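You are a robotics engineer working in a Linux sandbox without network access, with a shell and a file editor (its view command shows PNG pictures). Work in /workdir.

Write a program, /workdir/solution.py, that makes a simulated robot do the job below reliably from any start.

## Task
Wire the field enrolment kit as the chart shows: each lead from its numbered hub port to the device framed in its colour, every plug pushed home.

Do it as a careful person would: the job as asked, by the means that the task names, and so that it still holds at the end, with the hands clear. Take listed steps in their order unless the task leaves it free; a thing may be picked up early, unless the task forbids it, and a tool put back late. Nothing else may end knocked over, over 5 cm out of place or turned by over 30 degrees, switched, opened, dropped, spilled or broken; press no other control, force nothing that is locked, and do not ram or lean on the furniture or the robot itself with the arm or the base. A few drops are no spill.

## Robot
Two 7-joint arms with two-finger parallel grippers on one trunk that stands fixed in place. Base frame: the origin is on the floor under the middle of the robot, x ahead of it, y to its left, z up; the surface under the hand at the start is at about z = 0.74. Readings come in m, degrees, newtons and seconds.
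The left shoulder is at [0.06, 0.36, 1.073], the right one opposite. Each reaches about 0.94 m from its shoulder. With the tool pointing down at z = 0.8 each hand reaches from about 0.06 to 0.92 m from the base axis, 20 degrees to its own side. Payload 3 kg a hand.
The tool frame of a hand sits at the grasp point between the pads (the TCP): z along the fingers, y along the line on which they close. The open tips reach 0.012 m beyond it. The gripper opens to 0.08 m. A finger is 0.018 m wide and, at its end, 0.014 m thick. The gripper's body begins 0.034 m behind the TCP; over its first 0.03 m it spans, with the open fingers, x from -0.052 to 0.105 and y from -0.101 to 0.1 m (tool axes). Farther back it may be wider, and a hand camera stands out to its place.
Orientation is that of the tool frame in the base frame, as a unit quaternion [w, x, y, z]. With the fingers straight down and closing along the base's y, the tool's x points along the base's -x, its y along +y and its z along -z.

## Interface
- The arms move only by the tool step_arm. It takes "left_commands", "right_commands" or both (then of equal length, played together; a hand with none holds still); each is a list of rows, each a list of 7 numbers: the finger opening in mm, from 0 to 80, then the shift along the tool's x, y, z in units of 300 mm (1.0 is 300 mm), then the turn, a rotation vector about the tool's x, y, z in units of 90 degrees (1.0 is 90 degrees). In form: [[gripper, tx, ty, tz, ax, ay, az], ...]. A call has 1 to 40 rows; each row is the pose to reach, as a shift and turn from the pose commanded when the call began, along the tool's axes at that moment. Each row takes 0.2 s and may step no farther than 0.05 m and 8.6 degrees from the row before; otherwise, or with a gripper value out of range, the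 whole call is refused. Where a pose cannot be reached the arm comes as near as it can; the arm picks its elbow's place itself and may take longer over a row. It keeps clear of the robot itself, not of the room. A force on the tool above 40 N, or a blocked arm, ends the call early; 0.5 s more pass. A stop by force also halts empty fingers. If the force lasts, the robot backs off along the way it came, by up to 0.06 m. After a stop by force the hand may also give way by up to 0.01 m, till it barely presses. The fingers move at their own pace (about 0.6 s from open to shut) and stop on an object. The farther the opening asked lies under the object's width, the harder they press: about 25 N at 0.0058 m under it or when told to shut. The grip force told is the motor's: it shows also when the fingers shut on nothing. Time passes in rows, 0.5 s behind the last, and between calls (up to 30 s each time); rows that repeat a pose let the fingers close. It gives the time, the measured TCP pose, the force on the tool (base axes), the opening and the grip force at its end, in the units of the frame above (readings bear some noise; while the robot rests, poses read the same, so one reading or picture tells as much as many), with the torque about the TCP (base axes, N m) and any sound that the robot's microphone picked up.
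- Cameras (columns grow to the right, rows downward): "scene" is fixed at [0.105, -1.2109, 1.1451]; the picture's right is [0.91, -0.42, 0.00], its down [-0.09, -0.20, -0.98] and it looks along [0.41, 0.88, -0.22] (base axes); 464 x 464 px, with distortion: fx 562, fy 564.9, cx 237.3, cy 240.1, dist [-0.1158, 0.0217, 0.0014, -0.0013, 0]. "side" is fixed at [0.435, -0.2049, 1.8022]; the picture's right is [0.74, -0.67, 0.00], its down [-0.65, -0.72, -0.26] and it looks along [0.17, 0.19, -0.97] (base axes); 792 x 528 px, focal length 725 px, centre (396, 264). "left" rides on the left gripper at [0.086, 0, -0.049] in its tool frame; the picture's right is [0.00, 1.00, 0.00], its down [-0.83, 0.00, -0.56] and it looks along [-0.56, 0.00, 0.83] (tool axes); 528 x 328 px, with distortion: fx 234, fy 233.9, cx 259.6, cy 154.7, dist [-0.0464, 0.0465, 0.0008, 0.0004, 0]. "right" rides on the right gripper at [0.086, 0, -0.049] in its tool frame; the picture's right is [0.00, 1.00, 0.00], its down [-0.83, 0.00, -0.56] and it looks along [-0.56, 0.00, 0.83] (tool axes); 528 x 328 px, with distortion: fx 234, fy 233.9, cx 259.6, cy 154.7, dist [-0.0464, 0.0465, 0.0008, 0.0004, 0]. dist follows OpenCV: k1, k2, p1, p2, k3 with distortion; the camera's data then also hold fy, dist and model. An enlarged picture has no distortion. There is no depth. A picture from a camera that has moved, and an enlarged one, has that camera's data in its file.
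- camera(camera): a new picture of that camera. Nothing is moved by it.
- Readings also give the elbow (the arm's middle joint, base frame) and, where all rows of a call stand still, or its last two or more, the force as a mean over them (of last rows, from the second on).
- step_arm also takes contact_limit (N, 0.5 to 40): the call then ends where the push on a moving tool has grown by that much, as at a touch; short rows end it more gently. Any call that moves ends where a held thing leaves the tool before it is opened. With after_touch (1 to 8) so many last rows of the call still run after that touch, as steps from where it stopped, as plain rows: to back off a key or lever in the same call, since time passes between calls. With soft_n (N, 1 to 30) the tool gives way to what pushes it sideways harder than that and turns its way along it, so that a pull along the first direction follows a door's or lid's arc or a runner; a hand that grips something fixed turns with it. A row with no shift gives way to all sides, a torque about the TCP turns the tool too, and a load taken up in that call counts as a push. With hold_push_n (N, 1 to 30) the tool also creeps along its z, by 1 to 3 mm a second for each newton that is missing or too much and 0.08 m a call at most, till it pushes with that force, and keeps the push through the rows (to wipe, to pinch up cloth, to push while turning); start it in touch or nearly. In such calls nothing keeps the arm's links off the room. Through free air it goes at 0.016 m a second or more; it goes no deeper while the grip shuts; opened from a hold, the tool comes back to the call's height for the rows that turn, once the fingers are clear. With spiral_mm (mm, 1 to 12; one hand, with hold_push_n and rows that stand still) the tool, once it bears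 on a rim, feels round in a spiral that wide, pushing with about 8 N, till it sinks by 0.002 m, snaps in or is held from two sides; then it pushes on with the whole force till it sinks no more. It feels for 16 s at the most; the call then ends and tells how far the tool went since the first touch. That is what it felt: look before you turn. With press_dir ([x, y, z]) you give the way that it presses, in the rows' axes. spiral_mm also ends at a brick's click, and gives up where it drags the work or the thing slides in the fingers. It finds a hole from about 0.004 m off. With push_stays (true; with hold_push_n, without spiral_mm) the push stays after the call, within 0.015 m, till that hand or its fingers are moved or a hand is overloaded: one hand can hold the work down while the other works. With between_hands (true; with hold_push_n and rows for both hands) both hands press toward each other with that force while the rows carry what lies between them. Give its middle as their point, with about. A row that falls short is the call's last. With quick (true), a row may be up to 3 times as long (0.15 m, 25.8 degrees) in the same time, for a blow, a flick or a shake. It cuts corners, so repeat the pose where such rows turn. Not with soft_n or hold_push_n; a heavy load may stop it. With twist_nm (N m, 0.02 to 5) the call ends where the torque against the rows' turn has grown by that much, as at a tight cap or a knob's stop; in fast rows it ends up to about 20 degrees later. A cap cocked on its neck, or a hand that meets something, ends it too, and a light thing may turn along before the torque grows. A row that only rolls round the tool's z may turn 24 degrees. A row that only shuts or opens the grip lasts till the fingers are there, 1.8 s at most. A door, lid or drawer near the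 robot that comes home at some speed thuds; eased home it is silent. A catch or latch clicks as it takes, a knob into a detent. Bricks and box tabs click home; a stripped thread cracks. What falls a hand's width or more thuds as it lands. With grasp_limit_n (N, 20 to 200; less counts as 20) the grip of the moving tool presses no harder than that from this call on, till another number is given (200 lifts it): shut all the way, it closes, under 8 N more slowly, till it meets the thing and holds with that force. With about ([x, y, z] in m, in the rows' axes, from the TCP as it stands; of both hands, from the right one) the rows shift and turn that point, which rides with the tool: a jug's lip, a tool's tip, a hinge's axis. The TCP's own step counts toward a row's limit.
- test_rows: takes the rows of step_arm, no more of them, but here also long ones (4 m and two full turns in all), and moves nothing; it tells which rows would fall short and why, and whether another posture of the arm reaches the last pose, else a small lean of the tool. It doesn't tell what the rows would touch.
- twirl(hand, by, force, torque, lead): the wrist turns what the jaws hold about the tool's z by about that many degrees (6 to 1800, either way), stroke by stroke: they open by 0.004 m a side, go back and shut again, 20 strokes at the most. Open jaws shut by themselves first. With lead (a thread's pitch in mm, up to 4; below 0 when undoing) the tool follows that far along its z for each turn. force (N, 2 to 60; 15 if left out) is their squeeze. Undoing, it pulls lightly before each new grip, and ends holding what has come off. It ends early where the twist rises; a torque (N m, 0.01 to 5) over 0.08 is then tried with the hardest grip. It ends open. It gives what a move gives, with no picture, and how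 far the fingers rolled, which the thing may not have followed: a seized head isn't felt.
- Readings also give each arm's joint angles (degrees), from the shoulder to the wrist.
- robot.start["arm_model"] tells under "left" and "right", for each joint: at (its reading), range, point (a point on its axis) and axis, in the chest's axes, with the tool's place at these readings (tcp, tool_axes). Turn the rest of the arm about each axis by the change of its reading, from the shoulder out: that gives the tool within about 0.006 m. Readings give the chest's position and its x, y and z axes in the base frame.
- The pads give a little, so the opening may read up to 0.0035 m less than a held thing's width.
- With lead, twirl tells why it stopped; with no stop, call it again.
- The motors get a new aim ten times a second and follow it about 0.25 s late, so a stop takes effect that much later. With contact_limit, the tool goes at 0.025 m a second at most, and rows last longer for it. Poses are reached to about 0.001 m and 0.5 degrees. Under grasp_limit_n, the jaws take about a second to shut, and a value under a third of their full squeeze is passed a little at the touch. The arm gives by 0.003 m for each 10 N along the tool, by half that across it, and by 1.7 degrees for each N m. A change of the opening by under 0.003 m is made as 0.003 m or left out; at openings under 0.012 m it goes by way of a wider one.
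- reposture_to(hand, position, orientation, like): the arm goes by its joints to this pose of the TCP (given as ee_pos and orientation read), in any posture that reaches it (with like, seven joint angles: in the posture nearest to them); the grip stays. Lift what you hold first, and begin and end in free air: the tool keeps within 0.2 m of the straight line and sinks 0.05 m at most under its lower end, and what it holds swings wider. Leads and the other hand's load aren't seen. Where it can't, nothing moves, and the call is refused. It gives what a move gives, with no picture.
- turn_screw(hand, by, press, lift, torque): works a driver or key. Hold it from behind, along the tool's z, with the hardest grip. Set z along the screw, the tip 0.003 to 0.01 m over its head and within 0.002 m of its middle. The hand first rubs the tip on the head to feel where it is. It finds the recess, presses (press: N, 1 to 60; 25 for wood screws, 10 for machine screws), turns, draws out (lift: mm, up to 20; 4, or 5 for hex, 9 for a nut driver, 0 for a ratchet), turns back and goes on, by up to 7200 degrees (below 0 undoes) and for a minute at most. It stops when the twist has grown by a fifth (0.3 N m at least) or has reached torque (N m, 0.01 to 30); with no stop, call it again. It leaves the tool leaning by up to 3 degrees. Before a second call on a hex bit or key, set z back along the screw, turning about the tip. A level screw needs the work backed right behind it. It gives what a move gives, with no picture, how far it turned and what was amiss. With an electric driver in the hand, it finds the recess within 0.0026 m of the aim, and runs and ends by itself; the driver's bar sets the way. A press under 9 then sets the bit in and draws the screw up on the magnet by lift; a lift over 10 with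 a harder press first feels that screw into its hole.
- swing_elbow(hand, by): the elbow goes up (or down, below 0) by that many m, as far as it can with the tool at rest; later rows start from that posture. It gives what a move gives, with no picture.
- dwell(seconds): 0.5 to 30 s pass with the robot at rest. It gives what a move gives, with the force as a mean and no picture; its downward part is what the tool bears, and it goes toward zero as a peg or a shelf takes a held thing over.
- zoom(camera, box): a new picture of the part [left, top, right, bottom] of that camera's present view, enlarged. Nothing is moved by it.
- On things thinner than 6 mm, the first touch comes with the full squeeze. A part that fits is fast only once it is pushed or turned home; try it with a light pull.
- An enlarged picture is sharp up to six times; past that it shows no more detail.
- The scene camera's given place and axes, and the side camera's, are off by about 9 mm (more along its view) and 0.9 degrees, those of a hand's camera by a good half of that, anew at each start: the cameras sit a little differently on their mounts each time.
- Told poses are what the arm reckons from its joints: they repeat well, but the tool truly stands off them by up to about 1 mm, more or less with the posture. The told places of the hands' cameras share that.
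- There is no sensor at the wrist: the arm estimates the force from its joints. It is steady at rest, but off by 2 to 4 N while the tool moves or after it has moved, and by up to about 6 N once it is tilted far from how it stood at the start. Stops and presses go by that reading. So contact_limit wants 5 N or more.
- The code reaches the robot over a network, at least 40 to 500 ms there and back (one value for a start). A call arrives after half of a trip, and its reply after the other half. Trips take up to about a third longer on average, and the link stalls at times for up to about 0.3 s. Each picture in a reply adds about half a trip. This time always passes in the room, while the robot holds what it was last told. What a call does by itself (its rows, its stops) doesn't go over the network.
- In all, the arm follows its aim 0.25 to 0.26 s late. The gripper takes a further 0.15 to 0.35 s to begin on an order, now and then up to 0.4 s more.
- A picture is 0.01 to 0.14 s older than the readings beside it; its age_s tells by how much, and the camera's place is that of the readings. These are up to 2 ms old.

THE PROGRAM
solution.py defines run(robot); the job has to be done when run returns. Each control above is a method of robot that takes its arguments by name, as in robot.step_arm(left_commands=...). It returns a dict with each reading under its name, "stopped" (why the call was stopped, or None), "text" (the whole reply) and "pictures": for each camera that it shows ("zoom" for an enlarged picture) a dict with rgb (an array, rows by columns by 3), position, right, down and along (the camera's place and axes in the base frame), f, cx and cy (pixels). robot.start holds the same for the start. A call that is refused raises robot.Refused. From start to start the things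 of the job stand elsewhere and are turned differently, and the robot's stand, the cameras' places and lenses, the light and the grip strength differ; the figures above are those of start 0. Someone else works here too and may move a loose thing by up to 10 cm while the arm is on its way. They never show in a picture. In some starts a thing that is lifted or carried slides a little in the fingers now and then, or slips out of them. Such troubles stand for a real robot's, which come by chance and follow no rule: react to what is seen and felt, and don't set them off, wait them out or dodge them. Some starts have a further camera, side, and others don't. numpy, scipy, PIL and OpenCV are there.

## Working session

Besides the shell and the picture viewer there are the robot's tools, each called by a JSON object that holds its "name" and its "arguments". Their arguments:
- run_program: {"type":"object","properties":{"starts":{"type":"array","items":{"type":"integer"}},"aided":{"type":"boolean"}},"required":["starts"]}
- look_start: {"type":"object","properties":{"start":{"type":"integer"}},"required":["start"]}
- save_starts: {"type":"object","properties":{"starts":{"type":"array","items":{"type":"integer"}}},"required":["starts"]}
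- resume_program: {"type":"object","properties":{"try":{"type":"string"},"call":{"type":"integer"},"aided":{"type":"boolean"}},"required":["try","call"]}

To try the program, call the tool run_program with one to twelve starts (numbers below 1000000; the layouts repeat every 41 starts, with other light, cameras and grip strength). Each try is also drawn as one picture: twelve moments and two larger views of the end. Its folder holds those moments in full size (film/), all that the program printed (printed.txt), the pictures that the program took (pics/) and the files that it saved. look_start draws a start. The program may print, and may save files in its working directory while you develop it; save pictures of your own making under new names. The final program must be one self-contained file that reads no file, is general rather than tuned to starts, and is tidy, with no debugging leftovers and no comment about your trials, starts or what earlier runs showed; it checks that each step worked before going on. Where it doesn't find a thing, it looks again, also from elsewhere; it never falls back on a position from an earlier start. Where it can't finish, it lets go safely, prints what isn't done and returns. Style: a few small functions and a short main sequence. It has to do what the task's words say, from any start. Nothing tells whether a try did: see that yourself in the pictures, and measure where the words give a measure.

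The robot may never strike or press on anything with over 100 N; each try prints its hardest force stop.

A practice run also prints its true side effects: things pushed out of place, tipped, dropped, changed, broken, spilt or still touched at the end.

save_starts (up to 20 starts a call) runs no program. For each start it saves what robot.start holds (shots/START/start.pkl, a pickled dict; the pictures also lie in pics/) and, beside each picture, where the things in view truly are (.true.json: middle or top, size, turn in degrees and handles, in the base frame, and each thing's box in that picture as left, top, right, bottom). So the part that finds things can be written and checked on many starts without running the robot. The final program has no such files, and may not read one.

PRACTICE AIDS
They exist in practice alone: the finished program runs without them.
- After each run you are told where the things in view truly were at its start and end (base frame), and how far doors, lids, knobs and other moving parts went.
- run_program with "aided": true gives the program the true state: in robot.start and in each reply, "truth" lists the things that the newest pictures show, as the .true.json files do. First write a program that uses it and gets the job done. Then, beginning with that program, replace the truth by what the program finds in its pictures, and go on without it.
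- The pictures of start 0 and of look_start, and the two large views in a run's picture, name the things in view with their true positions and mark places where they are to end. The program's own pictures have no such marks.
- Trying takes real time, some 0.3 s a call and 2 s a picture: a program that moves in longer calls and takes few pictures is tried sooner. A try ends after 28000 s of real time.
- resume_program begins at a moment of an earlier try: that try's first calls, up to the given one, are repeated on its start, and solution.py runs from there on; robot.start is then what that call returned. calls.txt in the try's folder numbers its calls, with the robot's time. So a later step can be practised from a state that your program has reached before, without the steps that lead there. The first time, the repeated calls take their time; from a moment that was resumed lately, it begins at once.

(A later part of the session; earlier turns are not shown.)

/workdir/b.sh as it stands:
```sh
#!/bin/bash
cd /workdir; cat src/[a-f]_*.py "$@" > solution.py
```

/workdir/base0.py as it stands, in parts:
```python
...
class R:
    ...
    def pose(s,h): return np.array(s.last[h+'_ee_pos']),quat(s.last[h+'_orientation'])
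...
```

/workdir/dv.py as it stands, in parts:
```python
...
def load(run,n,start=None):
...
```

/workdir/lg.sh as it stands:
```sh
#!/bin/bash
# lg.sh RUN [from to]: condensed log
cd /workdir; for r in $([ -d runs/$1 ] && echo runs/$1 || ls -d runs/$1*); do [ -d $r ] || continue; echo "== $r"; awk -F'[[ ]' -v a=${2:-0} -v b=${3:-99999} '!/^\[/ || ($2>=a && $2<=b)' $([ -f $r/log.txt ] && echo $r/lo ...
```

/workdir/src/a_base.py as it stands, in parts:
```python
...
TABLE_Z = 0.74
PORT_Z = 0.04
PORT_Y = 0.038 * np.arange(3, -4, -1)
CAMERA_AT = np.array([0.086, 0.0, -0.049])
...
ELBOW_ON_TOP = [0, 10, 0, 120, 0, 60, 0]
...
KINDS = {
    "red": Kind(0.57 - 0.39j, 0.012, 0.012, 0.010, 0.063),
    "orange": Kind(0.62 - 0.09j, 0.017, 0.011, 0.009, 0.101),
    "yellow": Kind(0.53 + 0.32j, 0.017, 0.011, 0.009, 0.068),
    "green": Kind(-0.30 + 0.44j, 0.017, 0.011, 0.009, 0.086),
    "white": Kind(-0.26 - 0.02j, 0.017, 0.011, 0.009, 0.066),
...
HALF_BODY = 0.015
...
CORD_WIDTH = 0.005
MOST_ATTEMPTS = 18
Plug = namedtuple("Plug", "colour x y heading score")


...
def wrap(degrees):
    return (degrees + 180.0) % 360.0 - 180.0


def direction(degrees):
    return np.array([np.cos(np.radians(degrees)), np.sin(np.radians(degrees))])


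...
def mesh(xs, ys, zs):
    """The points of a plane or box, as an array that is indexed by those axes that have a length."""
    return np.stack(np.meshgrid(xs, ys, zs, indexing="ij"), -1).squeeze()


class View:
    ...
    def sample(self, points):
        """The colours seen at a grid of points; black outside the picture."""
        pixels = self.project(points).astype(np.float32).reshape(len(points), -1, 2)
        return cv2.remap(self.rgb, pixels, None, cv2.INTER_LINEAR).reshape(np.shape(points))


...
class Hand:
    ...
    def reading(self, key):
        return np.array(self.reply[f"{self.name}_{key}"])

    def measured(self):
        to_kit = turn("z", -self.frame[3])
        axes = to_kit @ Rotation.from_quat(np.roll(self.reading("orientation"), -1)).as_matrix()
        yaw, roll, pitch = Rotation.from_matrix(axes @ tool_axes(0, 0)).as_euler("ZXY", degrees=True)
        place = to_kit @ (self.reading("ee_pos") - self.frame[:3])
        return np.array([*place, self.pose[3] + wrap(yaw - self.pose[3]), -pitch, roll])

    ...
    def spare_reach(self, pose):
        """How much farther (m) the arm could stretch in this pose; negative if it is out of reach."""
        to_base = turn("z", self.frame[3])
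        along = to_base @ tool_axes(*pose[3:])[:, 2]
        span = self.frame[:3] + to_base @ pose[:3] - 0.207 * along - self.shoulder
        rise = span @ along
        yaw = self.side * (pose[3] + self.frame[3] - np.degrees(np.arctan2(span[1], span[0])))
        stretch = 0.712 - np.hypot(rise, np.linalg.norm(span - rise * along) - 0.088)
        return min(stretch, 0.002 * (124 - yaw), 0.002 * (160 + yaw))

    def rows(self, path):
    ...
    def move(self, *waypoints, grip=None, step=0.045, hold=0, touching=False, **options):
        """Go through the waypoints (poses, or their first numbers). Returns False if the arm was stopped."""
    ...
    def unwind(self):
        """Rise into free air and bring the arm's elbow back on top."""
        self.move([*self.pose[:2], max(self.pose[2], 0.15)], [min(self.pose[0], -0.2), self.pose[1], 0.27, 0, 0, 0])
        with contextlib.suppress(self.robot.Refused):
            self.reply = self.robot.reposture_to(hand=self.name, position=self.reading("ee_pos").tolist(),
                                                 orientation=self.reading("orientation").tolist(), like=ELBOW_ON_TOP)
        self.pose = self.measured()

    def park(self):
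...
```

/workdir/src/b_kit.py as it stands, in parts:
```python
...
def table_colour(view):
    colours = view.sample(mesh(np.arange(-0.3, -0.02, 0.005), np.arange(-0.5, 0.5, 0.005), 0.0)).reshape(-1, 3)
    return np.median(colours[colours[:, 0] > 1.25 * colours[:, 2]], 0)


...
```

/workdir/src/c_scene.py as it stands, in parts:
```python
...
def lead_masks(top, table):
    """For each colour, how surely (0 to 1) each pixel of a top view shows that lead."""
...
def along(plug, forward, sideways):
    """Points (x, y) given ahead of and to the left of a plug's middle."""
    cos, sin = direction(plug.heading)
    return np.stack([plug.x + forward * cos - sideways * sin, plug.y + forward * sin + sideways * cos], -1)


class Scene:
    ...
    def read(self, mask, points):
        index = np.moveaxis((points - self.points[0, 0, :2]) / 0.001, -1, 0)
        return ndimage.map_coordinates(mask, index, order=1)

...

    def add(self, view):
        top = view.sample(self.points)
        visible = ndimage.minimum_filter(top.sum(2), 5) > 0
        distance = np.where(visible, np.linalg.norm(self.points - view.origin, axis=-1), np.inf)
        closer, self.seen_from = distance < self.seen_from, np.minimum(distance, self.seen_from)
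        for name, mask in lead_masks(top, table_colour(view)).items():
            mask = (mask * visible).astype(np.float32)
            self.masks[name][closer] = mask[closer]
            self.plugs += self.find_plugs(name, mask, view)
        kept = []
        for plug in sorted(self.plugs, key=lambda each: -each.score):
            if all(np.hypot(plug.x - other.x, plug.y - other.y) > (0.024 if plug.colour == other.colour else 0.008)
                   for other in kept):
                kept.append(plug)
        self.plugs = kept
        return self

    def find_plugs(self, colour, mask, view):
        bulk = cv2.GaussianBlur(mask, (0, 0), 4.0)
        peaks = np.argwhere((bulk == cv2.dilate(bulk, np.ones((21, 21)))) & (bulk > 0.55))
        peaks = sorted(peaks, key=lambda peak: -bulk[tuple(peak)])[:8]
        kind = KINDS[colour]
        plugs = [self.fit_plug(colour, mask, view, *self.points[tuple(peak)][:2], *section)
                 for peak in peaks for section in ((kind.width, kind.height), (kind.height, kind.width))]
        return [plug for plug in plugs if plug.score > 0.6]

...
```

View /workdir/start0/pics/000_side.png

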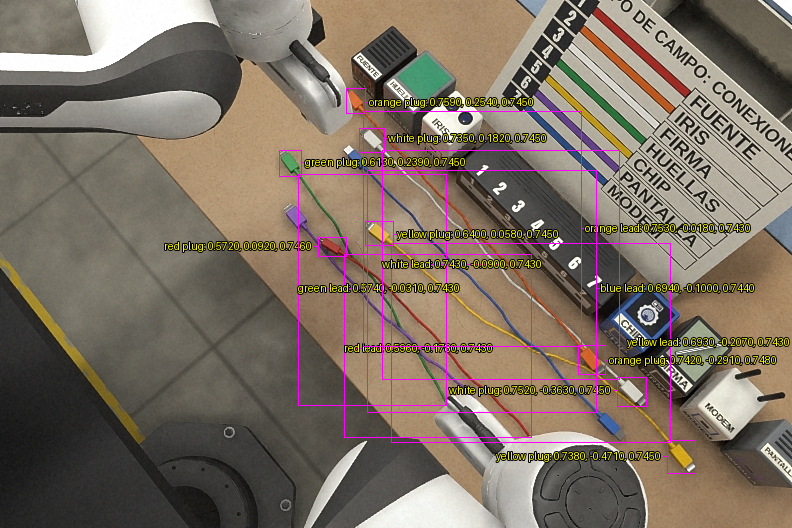

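```bash
cd /workdir && cp -r src src_v5 && for r in runs/024*; do echo -n "$r "; tail -1 $r/log.txt | cut -c1-260; done; cat t_cover.py; cat dv.py; cat t_det.py; ls shots | head -50 | tr '\n' ' '
```

```text
runs/024_start1 [1096 t=2296 r=4213] DONE [('orange', 'hub'), ('purple', 'hub'), ('orange', 'device'), ('purple', 'device')]
runs/024_start10 [1192 t=2482 r=4203] DONE [('orange', 'hub'), ('purple', 'hub'), ('purple', 'device')]
runs/024_start11 [1260 t=2588 r=3950] DONE [('purple', 'hub'), ('orange', 'device'), ('purple', 'device')]
runs/024_start13 [963 t=1865 r=3155] DONE [('purple', 'hub'), ('purple', 'device')]
runs/024_start16 [887 t=1663 r=2400] DONE [('orange', 'hub'), ('purple', 'hub'), ('purple', 'device')]
runs/024_start25 [560 t=1190 r=2185] DONE [('white', 'device'), ('purple', 'device')]
runs/024_start28 [1161 t=2320 r=3372] DONE [('orange', 'hub'), ('purple', 'hub'), ('purple', 'device')]
runs/024_start3 [1048 t=2191 r=3355] DONE [('purple', 'hub'), ('purple', 'device')]
runs/024_start37 [1179 t=2329 r=3419] DONE [('blue', 'device'), ('purple', 'device')]
runs/024_start39 [1049 t=2331 r=3505] DONE [('orange', 'hub'), ('purple', 'hub'), ('purple', 'device')]
runs/024_start4 [43 t=81 r=83] DONE None
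runs/024_start5 [811 t=1698 r=3613] DONE []
from dv import *
import time
job,sc,views=load('020_start3',34)
for run in ['020_start3','020_start4','020_start10','020_start11','020_start13','020_start16']:
    n=int(sorted(glob.glob('runs/'+run+'/s[0-9]*.pkl'))[0][-7:-4])
    job,sc,views=load(run,n); print(run)
    sc.plugs=[p for c in S.KINDS for p in [e for e in sc.plugs if e.colour==c][:2]]
    for s,p in S.loose_plugs(job,sc).items():
        g=S.plan_grasps(job,sc,p,s)
        if g and S.can_insert(job,s,g[0]): continue
        f=lambda a:(np.array(a)*([1e3,1e3,1e3,1,1,1])).round().astype(int).tolist()
        t=time.time(); spot=None
        if g: g[0].hand.pose=g[0].pose; spot=f(S.free_spot(job,sc.without(p),p,s,g[0],False))
        print('  %s %s %.0f %.0f %.0f'%(*s,p.x*1e3,p.y*1e3,p.heading),g and (g[0].hand.name,f(g[0].pose),g[0].back,g[0].spin,round(g[0].cost,2)),spot,'%.1fs'%(time.time()-t))
import pickle, numpy as np, cv2, glob
import solution as S
def V(f):
    d=pickle.load(open(f,'rb')); v=S.View(d[0],d[1],d[2]); v.d=d; return v
def u8(a): return np.ascontiguousarray(np.clip(a,0,255).astype(np.uint8)[...,::-1])
def sheet(ims,cols,out='v/m.png'):
    ims=list(ims)
    H=max(i.shape[0] for i in ims); W=max(i.shape[1] for i in ims)
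    ims=[np.pad(i,((0,H-i.shape[0]),(0,W-i.shape[1]),(0,0))) for i in ims]
    while len(ims)%cols: ims.append(ims[0]*0)
    cv2.imwrite(out,np.vstack([np.hstack(ims[i:i+cols]) for i in range(0,len(ims),cols)]))
def tk(v,name=None):
    "truth in kit frame"
    out=[]
    for t in v.d[5] or []:
        if 'plug' in t['name']:
            c=S.turn('z',-v.d[1][3])@(np.array(t['centre'])-v.d[1][:3]); out.append((t['name'].split()[0],c,S.wrap(t['yaw']+90-v.d[1][3]),t['tilt']))
    return out
class FakeRobot:
    def __init__(s,n=0): s.start=pickle.load(open('shots/%d/start.pkl'%n,'rb'))
def load(run,n,start=None):
    "job and scene at survey n"
    run=sorted(glob.glob('runs/%s*'%run))[0]; start=int(run.split('start')[1])%41 if start is None else start
    num=lambda f:int(f.split('/')[-1][1:].split('_')[0].split('.')[0])
    st=pickle.load(open(run+'/s%03d.pkl'%n,'rb')); r=FakeRobot(start); hands=[]
    for name,frame,mount in st['hands']:
        h=S.Hand(r,name); h.mount=mount; h.set_frame(frame); hands.append(h)
    job=S.Job(hands,st['chart'],{c:y for (c,e),y in st['sockets'].items() if e=='device'}); job.filled=set(st['done']); job.pushed_home=set(st['done'])
    prev=max([num(f) for f in glob.glob(run+'/s[0-9]*.pkl') if num(f)<n],default=-1)
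    views=[V(p) for p in sorted(glob.glob(run+'/p*_survey.pkl'),key=num) if prev<num(p)<=n]
    sc=S.Scene()
    for v in views: sc.add(v)
    return job,sc,views
"score the plug detector against the truth"
from dv import *
import sys,re
from collections import defaultdict
kind=sys.argv[1]; stride=int(sys.argv[2])
fs=sorted(glob.glob('runs/024*/p*_%s.pkl'%kind))[::stride]
st=defaultdict(list); miss=[]; bad=[]; ghosts=[]; seenkey=set()
for f in fs:
    v=V(f); T=tk(v)
    if kind=='look_closely':
        c0=v.origin-v.axes[:,2]*v.origin[2]/v.axes[2,2]
        key=(f.split('/')[1],*np.round(c0[:2]*100),round(v.d[4][3]/20))
        if key in seenkey: continue
        seenkey.add(key)
        sc=S.Scene((max(c0[0]-.07,-.37),min(c0[0]+.07,-.002)),(c0[1]-.09,c0[1]+.09)).add(v); near=lambda c:np.hypot(*(c[:2]-c0[:2]))<.03
    else:
        sc=S.Scene().add(v); near=lambda c:abs(c[1]-v.origin[1])<.25 and c[0]>-.31
    for col,c,yaw,tilt in T:
        if c[2]>.0095 or not near(c): continue
        cand=[p for p in sc.plugs if p.colour==col and np.hypot(p.x-c[0],p.y-c[1])<.012]
        if not cand: miss.append((f,col,c)); st[col].append([np.nan]*4); continue
        p=cand[0]; d=np.array([p.x,p.y])-c[:2]
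        if abs(d@S.direction(yaw)-.001)>.003 or abs(d@S.direction(yaw+90))>.002 or abs(S.wrap(2*(p.heading-yaw)))>16: bad.append((f,col,c,yaw,p))
        st[col].append([d@S.direction(yaw)*1e3,d@S.direction(yaw+90)*1e3,S.wrap(2*(p.heading-yaw))/2,p.score])
    for p in sc.plugs:
        if p.colour not in('blue','purple') and near(np.array([p.x,p.y])) and not any(col==p.colour and np.hypot(p.x-c[0],p.y-c[1])<.012 for col,c,_,_ in T): ghosts.append((f,p.colour,np.array([p.x,p.y,0]),p.score))
for k,a in st.items():
    a=np.array(a); ok=a[~np.isnan(a[:,0])]; m=np.median(ok,0)
    print('%-7s n=%d miss=%d  med %s  p90 %s  bad(>2.5mm|10deg)=%d'%(k,len(a),len(a)-len(ok),m.round(2),np.percentile(np.abs(ok-m),90,0).round(2),((np.abs(ok-m)[:,:3]>[2.5,2.5,10]).any(1)).sum()))
print('ghosts',len(ghosts),[(g[1],round(g[3],2)) for g in ghosts][:30])
pickle.dump((miss,ghosts,bad),open('miss.pkl','wb'))
0 1 10 11 12 13 14 15 16 17 18 19 2 20 21 22 23 24 25 26 27 28 29 3 30 31 32 33 34 35 36 37 38 39 4 5 6 7 8 9 
```

```bash
cd /workdir && cat > t_first.py <<'E'
import pickle,glob,numpy as np
for r in sorted(glob.glob('runs/024*')):
    s=pickle.load(open(sorted(glob.glob(r+'/s*.pkl'))[0],'rb'))
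    out=[]
    for c in s['chart']:
        yd,yh=s['sockets'][c,'device'],s['sockets'][c,'hub']
        ps=sorted([p for p in s['plugs'] if p[0]==c],key=lambda p:p[2]*yd)
        if len(ps)==2: out.append('%s %4.0f/%4.0f'%(c[:2],(ps[1][2]-yh)*np.sign(yd)*1e3,ps[1][1]*1e3))
    print(r[9:].ljust(8),' | '.join(out))
E
python3 t_first.py; python3 sm.py 024 side | cut -c1-150
```

```text
start1   re   86/-173 | or  175/-118 | wh  302/ -67 | gr  348/-270 | ye  195/-156 | pu  181/-209 | bl   54/ -93
start10  re  158/-185 | or  276/ -50 | wh  346/ -24 | gr  376/-198 | ye  234/-153 | pu  222/-245 | bl  237/-111
start11  re   62/-187 | or   93/ -21 | wh  337/-120 | gr  259/-275 | ye  158/ -32 | pu  115/-224 | bl  256/ -99
start13  re   80/-206 | or  274/-132 | wh  338/ -23 | gr  232/-269 | ye  333/-108 | pu  114/-245 | bl  164/ -85
start16  re  267/-121 | or  154/-116 | wh  395/ -31 | gr  148/-239 | ye  254/-176 | pu  126/-210 | bl   64/ -15
start25  re  249/-258 | or  104/ -69 | wh  314/ -21 | gr  257/-298 | ye  326/-170 | pu   85/-290 | bl  160/ -88
start28  re  159/-186 | or  218/-119 | wh  598/-333 | gr  350/-226 | ye   96/-148 | pu  208/-260 | bl   73/ -28
start3   re  159/-186 | or  122/-111 | wh  215/ -69 | gr  280/-269 | ye  206/-149 | pu  112/-212 | bl  130/  -9
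start37  re   81/-176 | or  282/-107 | wh  376/ -82 | gr  179/-269 | ye  234/-154 | pu  155/-292 | bl   82/-109
start39  re   58/-193 | or  196/-122 | wh  280/ -18 | gr  242/-300 | ye  122/ -64 | pu  111/-194 | bl  159/ -88
== runs/024_start1 67 attempts; real 4213 s
   401 yel(-147 -277 -67) dev r b6 s0 c-0.03  lay(side) rolled16.2
   708 ora(-218 -224 -28) hub l b6 s0 c0.01  lay(side) rolled10.1
   736 ora(-249 -219 -96) hub l b7 s0 c0.07  lay(side) rolled0.0 FORCE FORCE FORCE FORCE
   822 ora(-119 132 -116) dev l b7 s0 c0.10  lay(side) FORCE FORCE
   944 ora(-144 67 -140) dev l b11 s0 c0.54  lay(side)
   1080 ora(-175 -23 -71) hub l b9 s0 c0.21  lay(side) reach rolled0.0
== runs/024_start10 63 attempts; real 4203 s
== runs/024_start11 82 attempts; real 3950 s
   375 ora(-162 -22 -172) dev l b-9 s180 c1.47  lay(side) rolled5.0
   436 ora(-201 -191 134) dev l b3 s180 c1.40  lay(side) rolled16.8 reach
   797 ora(-217 -259 176) dev l b-9 s180 c1.18  lay(side) rolled0.0
   817 ora(-228 -330 -142) dev l b10 s0 c0.07  lay(side) rolled0.0
   835 ora(-197 -346 -136) dev l b7 s0 c0.07  lay(side) rolled0.0
   855 ora(-231 -339 -140) dev l b11 s0 c0.13  lay(side) rolled0.0
   873 ora(-193 -346 -132) dev l b9 s0 c0.22  lay(side) rolled3.4
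   891 ora(-206 -352 -126) dev l b6 s0 c0.35  lay(side) rolled3.6
   1062 ora(-225 -342 -130) dev l b10 s0 c0.42  lay(side) rolled0.0
   1080 ora(-194 -347 -135) dev l b7 s0 c0.42  lay(side) rolled0.0
   1098 ora(-231 -337 -139) dev l b11 s0 c0.48  lay(side) rolled0.0
   1116 ora(-204 -346 -126) dev l b9 s0 c0.57  lay(side) rolled0.0
   1134 ora(-191 -349 -124) dev l b6 s0 c0.70  lay(side) rolled0.0
   1152 ora(-229 -336 -143) dev l b10 s0 c0.77  lay(side) rolled3.6
== runs/024_start13 59 attempts; real 3155 s
== runs/024_start16 70 attempts; real 2400 s
== runs/024_start25 20 attempts; real 2185 s
   286 ora(-107 118 142) dev l b3 s180 c1.16  lay(side) FORCE rolled0.0
   431 blu(-110 -288 -139) dev r b3 s180 c1.17  lay(side) rolled0.0
== runs/024_start28 84 attempts; real 3372 s
   384 yel(-149 -204 -85) dev r b6 s0 c0.00  lay(side) rolled15.8
== runs/024_start3 70 attempts; real 3355 s
== runs/024_start37 55 attempts; real 3419 s
   721 gre(-115 285 80) dev l b6 s0 c0.12  lay(side) rolled0.0
== runs/024_start39 78 attempts; real 3505 s
== runs/024_start4 0 attempts; real 83 s
== runs/024_start5 47 attempts; real 3613 sTraceback (most recent call last):
  File "/workdir/t_first.py", line 3, in <module>
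    s=pickle.load(open(sorted(glob.glob(r+'/s*.pkl'))[0],'rb'))
                       ~~~~~~~~~~~~~~~~~~~~~~~~~~~~~~^^^
IndexError: list index out of range
```

```bash
cd /workdir && python3 - <<'E'
import re
def sub(f,a,b,n=1):
    s=open(f).read(); assert s.count(a)>=1,(f,a); open(f,'w').write(s.replace(a,b) if n==0 else s.replace(a,b,n))
A='src/a_base.py'
sub(A,'''        """How much farther (m) the arm could stretch in this pose; negative if it is out of reach."""''','''        """How far (m) this pose lies within the arm's stretch and its wrist's range; negative if out of reach."""''')
sub(A,'''        stretch = 0.712 - np.hypot(rise, np.linalg.norm(span - rise * along) - 0.088)
        return min(stretch, 0.002 * (124 - yaw), 0.002 * (160 + yaw))
''','''        out = np.linalg.norm(span - rise * along) - 0.088
        stretch = np.hypot(rise, out)
        bend = np.degrees(np.arctan2(out, rise) - np.arccos(min((stretch + 0.0478 / stretch) / 0.786, 1)))
        return min(0.712 - stretch, stretch - 0.225, 0.002 * min(124 - yaw, 160 + yaw, 2 * (16 + bend)))
''')
sub(A,'''        self.move([*self.pose[:2], max(self.pose[2], 0.15)], [min(self.pose[0], -0.2), self.pose[1], 0.27, 0, 0, 0])
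        with contextlib.suppress(self.robot.Refused):
            self.reply = self.robot.reposture_to(hand=self.name, position=self.reading("ee_pos").tolist(),
                                                 orientation=self.reading("orientation").tolist(), like=ELBOW_ON_TOP)
        self.pose = self.measured()
''','''        self.move([*self.pose[:2], max(self.pose[2], 0.15)], [min(self.pose[0], -0.2), self.pose[1], 0.27, 0, 0, 0])
        with contextlib.suppress(self.robot.Refused):
            self.reply = self.robot.reposture_to(hand=self.name, position=(self.shoulder + [0.42, 0, 0]).tolist(),
                                                 orientation=[0, 0, 1, 0], like=ELBOW_ON_TOP)
        self.pose = self.measured()
''')
E
./b.sh; W=200 ./lg.sh 024_start37 | grep -E "handle|survey ->" | grep -E "blu|pur" | cut -c1-200 | head -40; python3 sm.py 024_start37 blu; python3 sm.py 024_start25
```

```text
[34 62] survey -> 14: whi(-70 207 88 0.81) ora(-107 358 98 0.85) blu(-150 346 97 0.96) yel(-155 270 92 0.87) red(-176 195 89 0.97) pur(-214 308 85 0.99) gre(-269 179 102 0.98) ora(-22 -177 -79 0.98) w
[51 113] handle blu(-109 -197 -92 0.69) device r (-106.1 -153.1 14.3 87.2 14 0) b44 s180 c2.80 ASIDE
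[57 125] handle blu(-109 -197 -93 0.68) device r (-106.1 -137.4 14.3 90.8 14 0) b60 s180 c2.79 ASIDE
[75 162] handle blu(-108 -194 -94 0.72) device r (-106 -118.2 14.3 88.5 14 0) b76 s180 c2.89 ASIDE
[93 198] handle blu(-107 -194 -92 0.73) device r (-105.9 -134 14.3 -89.4 14 -0) b60 s0 c2.95 ASIDE
[113 237] handle blu(-107 -194 -91 0.72) device l (-106.4 -134.3 14.3 -87.8 14 -0) b60 s0 c2.99 ASIDE
[133 280] handle blu(-108 -194 -94 0.72) device l (-106.4 -117.6 14.3 -90.8 14 -0) b76 s0 c3.06 ASIDE
[141 300] handle blu(-109 -197 -93 0.69) device r (-106.4 -120.7 14.3 -90.7 14 -0) b76 s0 c3.01 ASIDE
[161 340] handle blu(-108 -194 -94 0.72) device r (-104.9 -101.9 14.3 84.8 14 0) b92 s180 c3.00 ASIDE
[179 377] handle blu(-108 -194 -93 0.72) device r (-106.2 -134 14.3 92.2 14 0) b60 s180 c3.23 ASIDE
[199 416] handle blu(-107 -194 -93 0.72) device r (-106.3 -149.9 14.3 87.2 14 0) b44 s180 c3.17 ASIDE
[217 451] handle blu(-108 -194 -93 0.72) device r (-106.2 -133.9 14.3 -88.6 14 -0) b60 s0 c3.19 ASIDE
[225 466] handle blu(-109 -197 -93 0.70) device r (-106.4 -152.7 14.3 -91.6 14 -0) b44 s0 c3.09 ASIDE
[245 502] handle blu(-107 -194 -92 0.72) device l (-106.3 -134 14.3 -88.2 14 -0) b60 s0 c3.36 ASIDE
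[265 545] handle blu(-108 -194 -93 0.73) device r (-106.1 -118 14.3 89.2 14 0) b76 s180 c3.30 ASIDE
[285 584] handle blu(-107 -194 -93 0.73) device l (-106.3 -118.3 14.3 -91.6 14 -0) b76 s0 c3.44 ASIDE
[293 604] handle blu(-109 -196 -93 0.69) device l (-106.3 -152.4 14.3 -92.4 14 -0) b44 s0 c3.06 ASIDE
[313 649] handle blu(-108 -194 -94 0.73) device r (-105.3 -102 14.3 84.6 14 0) b92 s180 c3.40 ASIDE
[319 661] handle blu(-109 -196 -93 0.70) device r (-106.2 -152.4 14.3 -91.3 14 -0) b44 s0 c3.33 ASIDE
[403 906] handle blu(-150 346 97 1.00) hub r (-149.3 339.7 14.8 97 14 0) b6 s0 c0.01 
[422 1004] survey -> 12: whi(-63 -343 -91 0.82) ora(-98 -185 -99 0.88) blu(-115 -224 -94 0.86) ^ora13
[443 1105] survey -> 11: red(-177 201 84 0.96) whi(-62 -349 -83 0.84) ora(-103 -188 -100 0.86) blu(-108 -238 -36 0.98) yel(-144 -359 -77 0.98) ^ora9
[481 1266] survey -> 10: ora(-102 336 97 0.83) blu(-105 -248 -43 0.98) yel(-148 -346 -72 0.97)
[502 1342] handle pur(-214 309 84 1.00) hub r (-214.3 302.7 14.8 84 14 0) b6 s0 c-0.02 
[524 1446] survey -> 8: red(-176 229 80 0.97) gre(-250 77 131 0.99) gre(-183 -412 -84 0.97) pur(-300 -290 -69 1.00) ^gre8
[721 2193] survey -> 5: gre(-115 285 80 1.00) red(-184 262 77 0.99) pur(-299 -251 -90 0.99) ^gre10
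[750 2336] survey -> 5: gre(-165 443 73 0.97) red(-200 290 63 0.96) pur(-294 -207 -104 0.99)
[775 2413] survey -> 4: pur(-295 -210 -94 0.99)
[801 2529] survey -> 3: pur(-294 -183 -99 1.00)
[801 2529] handle pur(-294 -183 -99 1.00) device r (-302.4 -181.7 20.5 -9 25 -0) b0 s90 c0.88 
[812 2552] handle pur(-294 -183 -100 1.00) device r (-285.6 -184.5 20.5 170 25 0) b0 s-90 c0.90 
[857 2714] survey -> 4: pur(-319 169 -113 1.00) blu(-105 -244 -49 0.69) whi(-172 -452 -62 0.82)
[898 2753] survey -> 4: blu(-115 -235 -45 0.68) whi(-172 -447 -62 0.82)
[939 2793] survey -> 4: blu(-105 -244 -49 0.70) whi(-171 -436 -63 0.81)
[980 2835] survey -> 4: blu(-114 -235 -47 0.68) whi(-176 -429 -69 0.80)
[1009 2878] survey -> 3: blu(-107 -247 -44 0.70)
[1009 2878] handle pur(-316 168 -107 0.76) device l (-314.2 174.1 14.8 -107 14 -0) b6 s0 c0.94 
[1024 2912] handle pur(-316 168 -106 0.77) device l (-324.2 170.7 20.5 -16 25 -0) b0 s90 c0.95 
[1036 2940] handle pur(-316 169 -106 0.81) device l (-308.2 167 20.5 -196 25 0) b0 s-90 c0.99 
[1050 2970] handle pur(-317 168 -110 0.78) device l (-314.6 174.9 15.6 -110 24 -0) b7 s0 c1.04 
== runs/024_start37 55 attempts; real 3419 s
   51 blu(-109 -197 -92) dev r b44 s180 c2.80 ASIDE NOLOOK
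   57 blu(-109 -197 -93) dev r b60 s180 c2.79 ASIDE NOLOOK
   75 blu(-108 -194 -94) dev r b76 s180 c2.89 ASIDE NOLOOK
   93 blu(-107 -194 -92) dev r b60 s0 c2.95 ASIDE NOLOOK
   113 blu(-107 -194 -91) dev l b60 s0 c2.99 ASIDE NOLOOK
   133 blu(-108 -194 -94) dev l b76 s0 c3.06 ASIDE NOLOOK
   141 blu(-109 -197 -93) dev r b76 s0 c3.01 ASIDE NOLOOK
   161 blu(-108 -194 -94) dev r b92 s180 c3.00 ASIDE NOLOOK
   179 blu(-108 -194 -93) dev r b60 s180 c3.23 ASIDE NOLOOK
   199 blu(-107 -194 -93) dev r b44 s180 c3.17 ASIDE NOLOOK
   217 blu(-108 -194 -93) dev r b60 s0 c3.19 ASIDE NOLOOK
   225 blu(-109 -197 -93) dev r b44 s0 c3.09 ASIDE NOLOOK
   245 blu(-107 -194 -92) dev l b60 s0 c3.36 ASIDE NOLOOK
   265 blu(-108 -194 -93) dev r b76 s180 c3.30 ASIDE NOLOOK
   285 blu(-107 -194 -93) dev l b76 s0 c3.44 ASIDE NOLOOK
   293 blu(-109 -196 -93) dev l b44 s0 c3.06 ASIDE NOLOOK
   313 blu(-108 -194 -94) dev r b92 s180 c3.40 ASIDE NOLOOK
   319 blu(-109 -196 -93) dev r b44 s0 c3.33 ASIDE NOLOOK
   403 blu(-150 346 97) hub r b6 s0 c0.01  h-1.2/3 IN
== runs/024_start25 20 attempts; real 2185 s
   38 whi(-26 275 91) hub l b0 s-90 c0.86  lay
   51 whi(-136 271 93) hub r b6 s0 c-0.02  h-0.5/0 IN
   74 ora(-86 -362 -94) hub r b0 s90 c0.86  lay
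   87 ora(-118 -362 -98) hub r b6 s0 c-0.02  h5.8/-8 h5.0/1 FAIL lay
   117 ora(-195 -332 -63) hub r b10 s0 c0.08  h0.0/0 IN
   141 blu(-88 270 87) hub r b0 s-90 c1.28  lay
   156 blu(-127 269 91) hub r b6 s0 c0.03  h-0.5/0 IN
   176 yel(-165 179 89) hub r b6 s0 c-0.05  h0.0/1 IN
   196 ora(-59 114 122) dev l b0 s-90 c0.87 ASIDE lay
   210 red(-226 -182 -92) hub l b6 s0 c0.13  h0.3/0 IN
   230 gre(-271 -289 -91) hub l b6 s0 c-0.01  h0.5/0 IN
   252 pur(-189 379 70) hub l b6 s0 c-0.01  h0.0/3 IN
   286 ora(-107 118 142) dev l b3 s180 c1.16  lay(side) FORCE rolled0.0
   318 ora(-240 484 114) dev l b6 s0 c0.03  h0.3/0 h0.0/0 IN
   360 yel(-163 -418 -84) dev r b6 s0 c-0.03  h2.8/-2 h0.5/-2 IN
   398 gre(-300 290 65) dev l b6 s0 c-0.00  h-0.2/0 IN
   431 blu(-110 -288 -139) dev r b3 s180 c1.17  lay(side) rolled0.0
   463 blu(-240 -468 -119) dev r b6 s0 c-0.01  h-2.7/10 FAIL lay
   492 blu(-114 -488 -88) dev r b10 s0 c0.09  h-0.2/0 IN
   524 red(-258 422 90) dev l b6 s0 c-0.02  h0.3/1 IN
```

```bash
cd /workdir && cat > ed.py <<'E'
def sub(f,a,b,n=1):
    f='src/'+{'a':'a_base','b':'b_kit','c':'c_scene','d':'d_act','e':'e_plan','x':'xdev'}[f]+'.py'
    s=open(f).read(); assert s.count(a)>=1,(f,a); assert n==0 or s.count(a)==n,(s.count(a),a); open(f,'w').write(s.replace(a,b))
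def func(f,name,text):
    "replace a top-level function/class or a method"
    import re
    f='src/'+{'a':'a_base','b':'b_kit','c':'c_scene','d':'d_act','e':'e_plan','x':'xdev'}[f]+'.py'
    L=open(f).read().split('\n')
    i=[k for k,l in enumerate(L) if re.match(r'\s*(def|class) %s\b'%name,l)]; assert len(i)==1,(name,i); i=i[0]
    ind=len(L[i])-len(L[i].lstrip()); j=i+1
    while j<len(L) and (not L[j].strip() or len(L[j])-len(L[j].lstrip())>ind): j+=1
    while not L[j-1].strip(): j-=1
    L[i:j]=text.strip('\n').split('\n') if text.strip() else []
    open(f,'w').write('\n'.join(L))
E
(time python3 t_det.py look_closely 1) 2>&1 | head -12 & (python3 t_det.py survey 6 > /tmp/sv0.txt) ; wait; cat /tmp/sv0.txt; nproc
```

```text
white   n=44 miss=0  med [ 2.23 -0.28 -0.    0.91]  p90 [4.58 2.26 2.7  0.09]  bad(>2.5mm|10deg)=18
orange  n=88 miss=2  med [ 0.05 -0.28  0.    0.96]  p90 [5.27 1.9  7.5  0.17]  bad(>2.5mm|10deg)=27
red     n=37 miss=0  med [ 1.48  0.05 -0.    0.98]  p90 [3.94 1.17 3.8  0.2 ]  bad(>2.5mm|10deg)=9
yellow  n=33 miss=0  med [ 0.6   0.35 -1.    1.  ]  p90 [2.18 1.7  3.8  0.09]  bad(>2.5mm|10deg)=2
green   n=23 miss=0  med [ 1.66 -0.32 -0.99  1.  ]  p90 [1.16 0.97 2.   0.02]  bad(>2.5mm|10deg)=0
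ghosts 10 [('orange', np.float32(0.79)), ('red', np.float32(0.66)), ('orange', np.float32(0.86)), ('orange', np.float32(0.84)), ('orange', np.float32(0.94)), ('orange', np.float32(0.86)), ('orange', np.float32(0.93)), ('orange', np.float32(0.92)), ('orange', np.float32(0.9)), ('orange', np.float32(0.93))]

real	0m36.719s
user	0m33.833s
sys	0m0.746s
red     n=147 miss=1  med [-0.77 -0.1  -0.    0.96]  p90 [2.5  1.37 3.01 0.17]  bad(>2.5mm|10deg)=20
green   n=133 miss=8  med [ 0.29 -0.02  0.    1.  ]  p90 [1.53 1.25 2.   0.03]  bad(>2.5mm|10deg)=1
orange  n=168 miss=0  med [-0.5   0.4   0.99  0.92]  p90 [2.6  1.74 5.   0.16]  bad(>2.5mm|10deg)=26
yellow  n=87 miss=0  med [-0.86  0.25  0.01  0.94]  p90 [2.25 1.95 3.4  0.13]  bad(>2.5mm|10deg)=12
white   n=94 miss=1  med [1.04 0.68 0.01 0.92]  p90 [2.64 2.76 3.01 0.08]  bad(>2.5mm|10deg)=25
ghosts 491 [('yellow', np.float32(0.63)), ('yellow', np.float32(0.65)), ('yellow', np.float32(0.63)), ('yellow', np.float32(0.63)), ('yellow', np.float32(0.61)), ('yellow', np.float32(0.6)), ('yellow', np.float32(0.65)), ('yellow', np.float32(0.64)), ('yellow', np.float32(0.62)), ('yellow', np.float32(0.66)), ('yellow', np.float32(0.65)), ('yellow', np.float32(0.64)), ('orange', np.float32(0.64)), ('yellow', np.float32(0.63)), ('yellow', np.float32(0.6)), ('yellow', np.float32(0.64)), ('yellow', np.float32(0.64)), ('yellow', np.float32(0.62)), ('yellow', np.float32(0.62)), ('yellow', np.float32(0.6)), ('orange', np.float32(0.6)), ('yellow', np.float32(0.61)), ('yellow', np.float32(0.66)), ('yellow', np.float32(0.62)), ('yellow', np.float32(0.6)), ('yellow', np.float32(0.6)), ('orange', np.float32(0.6)), ('orange', np.float32(0.61)), ('orange', np.float32(0.61)), ('orange', np.float32(0.65))]
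2
```

```bash
cd /workdir && ls ed.py && diff -r src src_v5; cat t_miss.py
```

```text
ed.py
diff -r src/a_base.py src_v5/a_base.py
136c136
<         """How far (m) this pose lies within the arm's stretch and its wrist's range; negative if out of reach."""
---
>         """How much farther (m) the arm could stretch in this pose; negative if it is out of reach."""
142,145c142,143
<         out = np.linalg.norm(span - rise * along) - 0.088
<         stretch = np.hypot(rise, out)
<         bend = np.degrees(np.arctan2(out, rise) - np.arccos(min((stretch + 0.0478 / stretch) / 0.786, 1)))
<         return min(0.712 - stretch, stretch - 0.225, 0.002 * min(124 - yaw, 160 + yaw, 2 * (16 + bend)))
---
>         stretch = 0.712 - np.hypot(rise, np.linalg.norm(span - rise * along) - 0.088)
>         return min(stretch, 0.002 * (124 - yaw), 0.002 * (160 + yaw))
191,192c189,190
<             self.reply = self.robot.reposture_to(hand=self.name, position=(self.shoulder + [0.42, 0, 0]).tolist(),
<                                                  orientation=[0, 0, 1, 0], like=ELBOW_ON_TOP)
---
>             self.reply = self.robot.reposture_to(hand=self.name, position=self.reading("ee_pos").tolist(),
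>                                                  orientation=self.reading("orientation").tolist(), like=ELBOW_ON_TOP)
from dv import *
import sys
items=pickle.load(open('miss.pkl','rb'))[int(sys.argv[1])]; ims=[]; seen=set()
for f,col,c,*r in items:
    key=(f.split('/')[1],col,*np.round(c[:2]*50))
    if key in seen: continue
    seen.add(key)
    v=V(f); sc=S.Scene((c[0]-.04,c[0]+.04),(c[1]-.045,c[1]+.045)).add(v); top=v.sample(sc.points)
    top=cv2.resize(top,None,fx=2,fy=2); mk=cv2.resize(sc.masks[col].astype(np.float32),None,fx=2,fy=2)
    if len(r)==2:
        for p,cc in ((S.Plug(col,c[0],c[1],r[0],0),(0,255,0)),(r[1],(0,255,255))):
            q=S.along(p,np.array([-.015,.015,.019,.015,-.015]),np.array([-1,-1,0,1,1])*S.KINDS[col].width/2)
            cv2.polylines(top,[((q-sc.points[0,0,:2])[:,::-1]*2000).round().astype(np.int32)],True,cc,1)
    im=np.hstack([u8(top),u8(np.repeat(mk[...,None]*255,3,2))])
    im=im[::-1,::-1][:160,:360].copy(); cv2.putText(im,f[14:].split('_')[0]+' '+col+' z%.0f'%(c[2]*1e3),(3,14),0,.5,(0,255,255),1); ims.append(im)
print(len(ims)); sheet(ims[:32],4)
```

```bash
cd /workdir && cat > /tmp/e1.py <<'E'
import sys; sys.path.insert(0,'/workdir')
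from ed import *
func('c','add','''
    def add(self, view):
        top = view.sample(self.points)
        visible = ndimage.minimum_filter(top.sum(2), 5) > 0
        distance = np.where(visible, np.linalg.norm(self.points - view.origin, axis=-1), np.inf)
        closer, self.seen_from = distance < self.seen_from, np.minimum(distance, self.seen_from)
        masks = {name: np.float32(mask * visible) for name, mask in lead_masks(top, table_colour(view)).items()}
        covered = np.max(list(masks.values()), 0)
        for name, mask in masks.items():
            self.masks[name][closer] = mask[closer]
            self.plugs += self.find_plugs(name, mask, np.maximum(mask, HIDE * covered), view)
        kept = []
        for plug in sorted(self.plugs, key=lambda each: -each.score):
            if all(np.hypot(plug.x - other.x, plug.y - other.y) > (0.024 if plug.colour == other.colour else 0.008)
                   for other in kept):
                kept.append(plug)
        self.plugs = kept
        return self
''')
func('c','find_plugs','''
    def find_plugs(self, colour, mask, maybe, view):
        bulk = cv2.GaussianBlur(mask, (0, 0), 4.0)
        peaks = np.argwhere((bulk == cv2.dilate(bulk, np.ones((21, 21)))) & (bulk > 0.55))
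        peaks = sorted(peaks, key=lambda peak: -bulk[tuple(peak)])[:8]
        kind = KINDS[colour]
        plugs = [self.fit_plug(colour, mask, maybe, view, self.points[tuple(peak)][:2], *section)
                 for peak in peaks for section in ((kind.width, kind.height), (kind.height, kind.width))]
        return [plug for plug in plugs if plug.score > 0.6 and plug.x > TABLE_EDGE]
''')
func('c','fit_plug','''
    def fit_plug(self, colour, mask, maybe, view, place, width, height):
        """Fit a plug's outline, with the cord leaving at its back, to where a lead is seen or may be hidden."""
        slant = (place - view.origin[:2]) / view.origin[2]
        smear, unit, (x, y), heading = slant * (height / 2 - 0.001), np.linspace(-1, 1, 5), place, 0.0
        for reach, swing, count in ((0.009, 180, 37), (0.003, 12, 9), (0.001, 3, 7)):
            shifts = np.linspace(-reach, reach, 7)
            trials = mesh(x + shifts, y + shifts, heading + np.linspace(-swing, swing, count)).reshape(-1, 3)
            plugs = Plug(colour, *trials.T[..., None], 0)
            cos, sin = direction(plugs.heading)
            long = HALF_BODY + np.abs(smear[0] * cos + smear[1] * sin)
            wide = width / 2 + np.abs(smear[1] * cos - smear[0] * sin)

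            def mean(image, forward, sideways):
                return self.read(image, along(plugs, forward, sideways)).mean(1)

            def edges(image, gap):
                ends = np.array([-1, 1]) * width
                return (mean(image, 0.011 * unit, wide + gap) + mean(image, 0.011 * unit, -wide - gap)
                        + 0.4 * mean(image, long + gap, FRONT * ends) + mean(image, -long - gap, 0.36 * ends)) / 3.4

            cord = mean(maybe, -0.030 + 0.008 * unit, 0.0) - mean(mask, 0.034 + 0.006 * unit, 0.0)
            scores = (0.55 * edges(maybe, -0.0015) + 0.25 * mean(maybe, 0.012 * unit, 0.0)
                      - 0.6 * edges(mask, 0.002) + 0.2 * cord)
            x, y, heading = trials[scores.argmax()]
        return Plug(colour, *([x, y] - slant * (height / 2 - self.points[0, 0, 2])), wrap(heading), scores.max())
''')
sub('a','PORT_Z = 0.04\n','TABLE_EDGE = -0.323\nPORT_Z = 0.04\n')
sub('a','MOST_ATTEMPTS = 18\n','MOST_ATTEMPTS = 18\nimport os; HIDE = float(os.environ.get("HIDE", 0)); FRONT = float(os.environ.get("FRONT", 0.36))\n')
E
python3 /tmp/e1.py && ./b.sh && for v in "0 0.36" "0.5 0.36" "0.5 0.44" ; do set -- $v; echo "== $v"; HIDE=$1 FRONT=$2 python3 t_det.py look_closely 1 | cut -c1-130 > /tmp/a.txt & HIDE=$1 FRONT=$2 python3 t_det.py survey 9 | cut -c1-130 > /tmp/b.txt; wait; cat /tmp/a.txt /tmp/b.txt; done
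```

```text
== 0 0.36
white   n=44 miss=0  med [ 2.23 -0.28 -0.    0.91]  p90 [4.58 2.26 2.7  0.09]  bad(>2.5mm|10deg)=18
orange  n=88 miss=2  med [ 0.15 -0.26  0.    0.96]  p90 [4.82 1.87 7.5  0.17]  bad(>2.5mm|10deg)=19
red     n=37 miss=0  med [ 0.93  0.03 -0.    0.98]  p90 [3.33 1.15 3.8  0.2 ]  bad(>2.5mm|10deg)=8
yellow  n=33 miss=0  med [ 0.45  0.21 -1.    1.  ]  p90 [1.98 1.73 3.8  0.09]  bad(>2.5mm|10deg)=2
green   n=23 miss=0  med [ 1.66 -0.32 -0.99  1.  ]  p90 [1.16 0.97 2.   0.02]  bad(>2.5mm|10deg)=0
ghosts 9 [('red', np.float32(0.66)), ('orange', np.float32(0.86)), ('orange', np.float32(0.84)), ('orange', np.float32(0.94)), ('o
red     n=97 miss=0  med [-0.65 -0.14  0.01  0.96]  p90 [1.86 0.99 3.4  0.07]  bad(>2.5mm|10deg)=10
green   n=92 miss=6  med [ 0.28 -0.01  0.01  1.  ]  p90 [1.72 1.14 2.   0.03]  bad(>2.5mm|10deg)=0
orange  n=114 miss=0  med [-0.57  0.43  0.01  0.92]  p90 [2.45 1.75 5.99 0.17]  bad(>2.5mm|10deg)=15
yellow  n=51 miss=0  med [-0.86 -0.05  0.01  0.95]  p90 [2.09 2.24 3.   0.12]  bad(>2.5mm|10deg)=6
white   n=55 miss=1  med [0.93 0.56 1.   0.94]  p90 [2.31 2.19 3.   0.08]  bad(>2.5mm|10deg)=8
ghosts 351 [('yellow', np.float32(0.65)), ('yellow', np.float32(0.63)), ('yellow', np.float32(0.63)), ('yellow', np.float32(0.61))
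== 0.5 0.36
white   n=44 miss=0  med [ 2.23 -0.28 -0.    0.91]  p90 [4.58 2.26 2.7  0.09]  bad(>2.5mm|10deg)=18
orange  n=88 miss=2  med [ 0.27 -0.22  0.    0.96]  p90 [3.6  1.95 7.49 0.13]  bad(>2.5mm|10deg)=17
red     n=37 miss=0  med [ 0.93  0.01 -0.    0.99]  p90 [3.22 1.   2.01 0.12]  bad(>2.5mm|10deg)=7
yellow  n=33 miss=0  med [ 0.45  0.21 -1.    1.  ]  p90 [1.91 1.73 3.8  0.09]  bad(>2.5mm|10deg)=2
green   n=23 miss=0  med [ 1.66 -0.36 -0.    1.  ]  p90 [1.23 0.91 2.   0.02]  bad(>2.5mm|10deg)=1
ghosts 26 [('orange', np.float32(0.75)), ('yellow', np.float32(0.61)), ('green', np.float32(0.6)), ('red', np.float32(0.6)), ('ora
red     n=97 miss=0  med [-0.65 -0.14  0.01  0.96]  p90 [1.86 1.02 3.99 0.12]  bad(>2.5mm|10deg)=10
green   n=92 miss=6  med [ 0.28 -0.01  0.01  1.  ]  p90 [1.72 1.11 2.   0.03]  bad(>2.5mm|10deg)=0
orange  n=114 miss=0  med [-0.6   0.43  0.5   0.92]  p90 [2.47 1.74 5.5  0.11]  bad(>2.5mm|10deg)=14
yellow  n=51 miss=0  med [-0.86 -0.05  0.01  0.95]  p90 [2.09 2.24 3.   0.12]  bad(>2.5mm|10deg)=6
white   n=55 miss=1  med [0.84 0.56 1.   0.94]  p90 [2.4  2.19 3.   0.08]  bad(>2.5mm|10deg)=8
ghosts 550 [('white', np.float32(0.61)), ('yellow', np.float32(0.75)), ('yellow', np.float32(0.7)), ('yellow', np.float32(0.66)), 
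== 0.5 0.44
white   n=44 miss=0  med [ 1.8  -0.03  0.01  0.9 ]  p90 [4.4  2.36 2.7  0.09]  bad(>2.5mm|10deg)=16
orange  n=88 miss=2  med [ 0.18 -0.21  0.01  0.96]  p90 [4.63 1.94 7.49 0.13]  bad(>2.5mm|10deg)=17
red     n=37 miss=0  med [ 0.92  0.04 -0.01  0.96]  p90 [3.28 1.12 2.4  0.12]  bad(>2.5mm|10deg)=6
yellow  n=33 miss=0  med [ 0.18  0.26 -1.    1.  ]  p90 [2.08 1.79 3.   0.09]  bad(>2.5mm|10deg)=3
green   n=23 miss=0  med [ 1.42 -0.2   0.    0.98]  p90 [1.28 1.04 1.99 0.03]  bad(>2.5mm|10deg)=1
ghosts 25 [('orange', np.float32(0.76)), ('yellow', np.float32(0.61)), ('green', np.float32(0.6)), ('orange', np.float32(0.68)), (
red     n=97 miss=0  med [-0.9  -0.29  0.    0.95]  p90 [2.46 1.12 3.4  0.14]  bad(>2.5mm|10deg)=13
green   n=92 miss=6  med [0.19 0.03 0.   0.98]  p90 [1.93 1.18 2.   0.05]  bad(>2.5mm|10deg)=4
orange  n=114 miss=0  med [-0.62  0.44  1.    0.92]  p90 [2.49 1.76 5.01 0.12]  bad(>2.5mm|10deg)=14
yellow  n=51 miss=0  med [-0.89 -0.08  0.01  0.96]  p90 [1.92 2.19 3.   0.12]  bad(>2.5mm|10deg)=8
white   n=55 miss=1  med [0.71 0.81 1.   0.93]  p90 [2.76 2.58 3.   0.07]  bad(>2.5mm|10deg)=14
ghosts 543 [('white', np.float32(0.61)), ('yellow', np.float32(0.76)), ('yellow', np.float32(0.7)), ('yellow', np.float32(0.67)), 
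```

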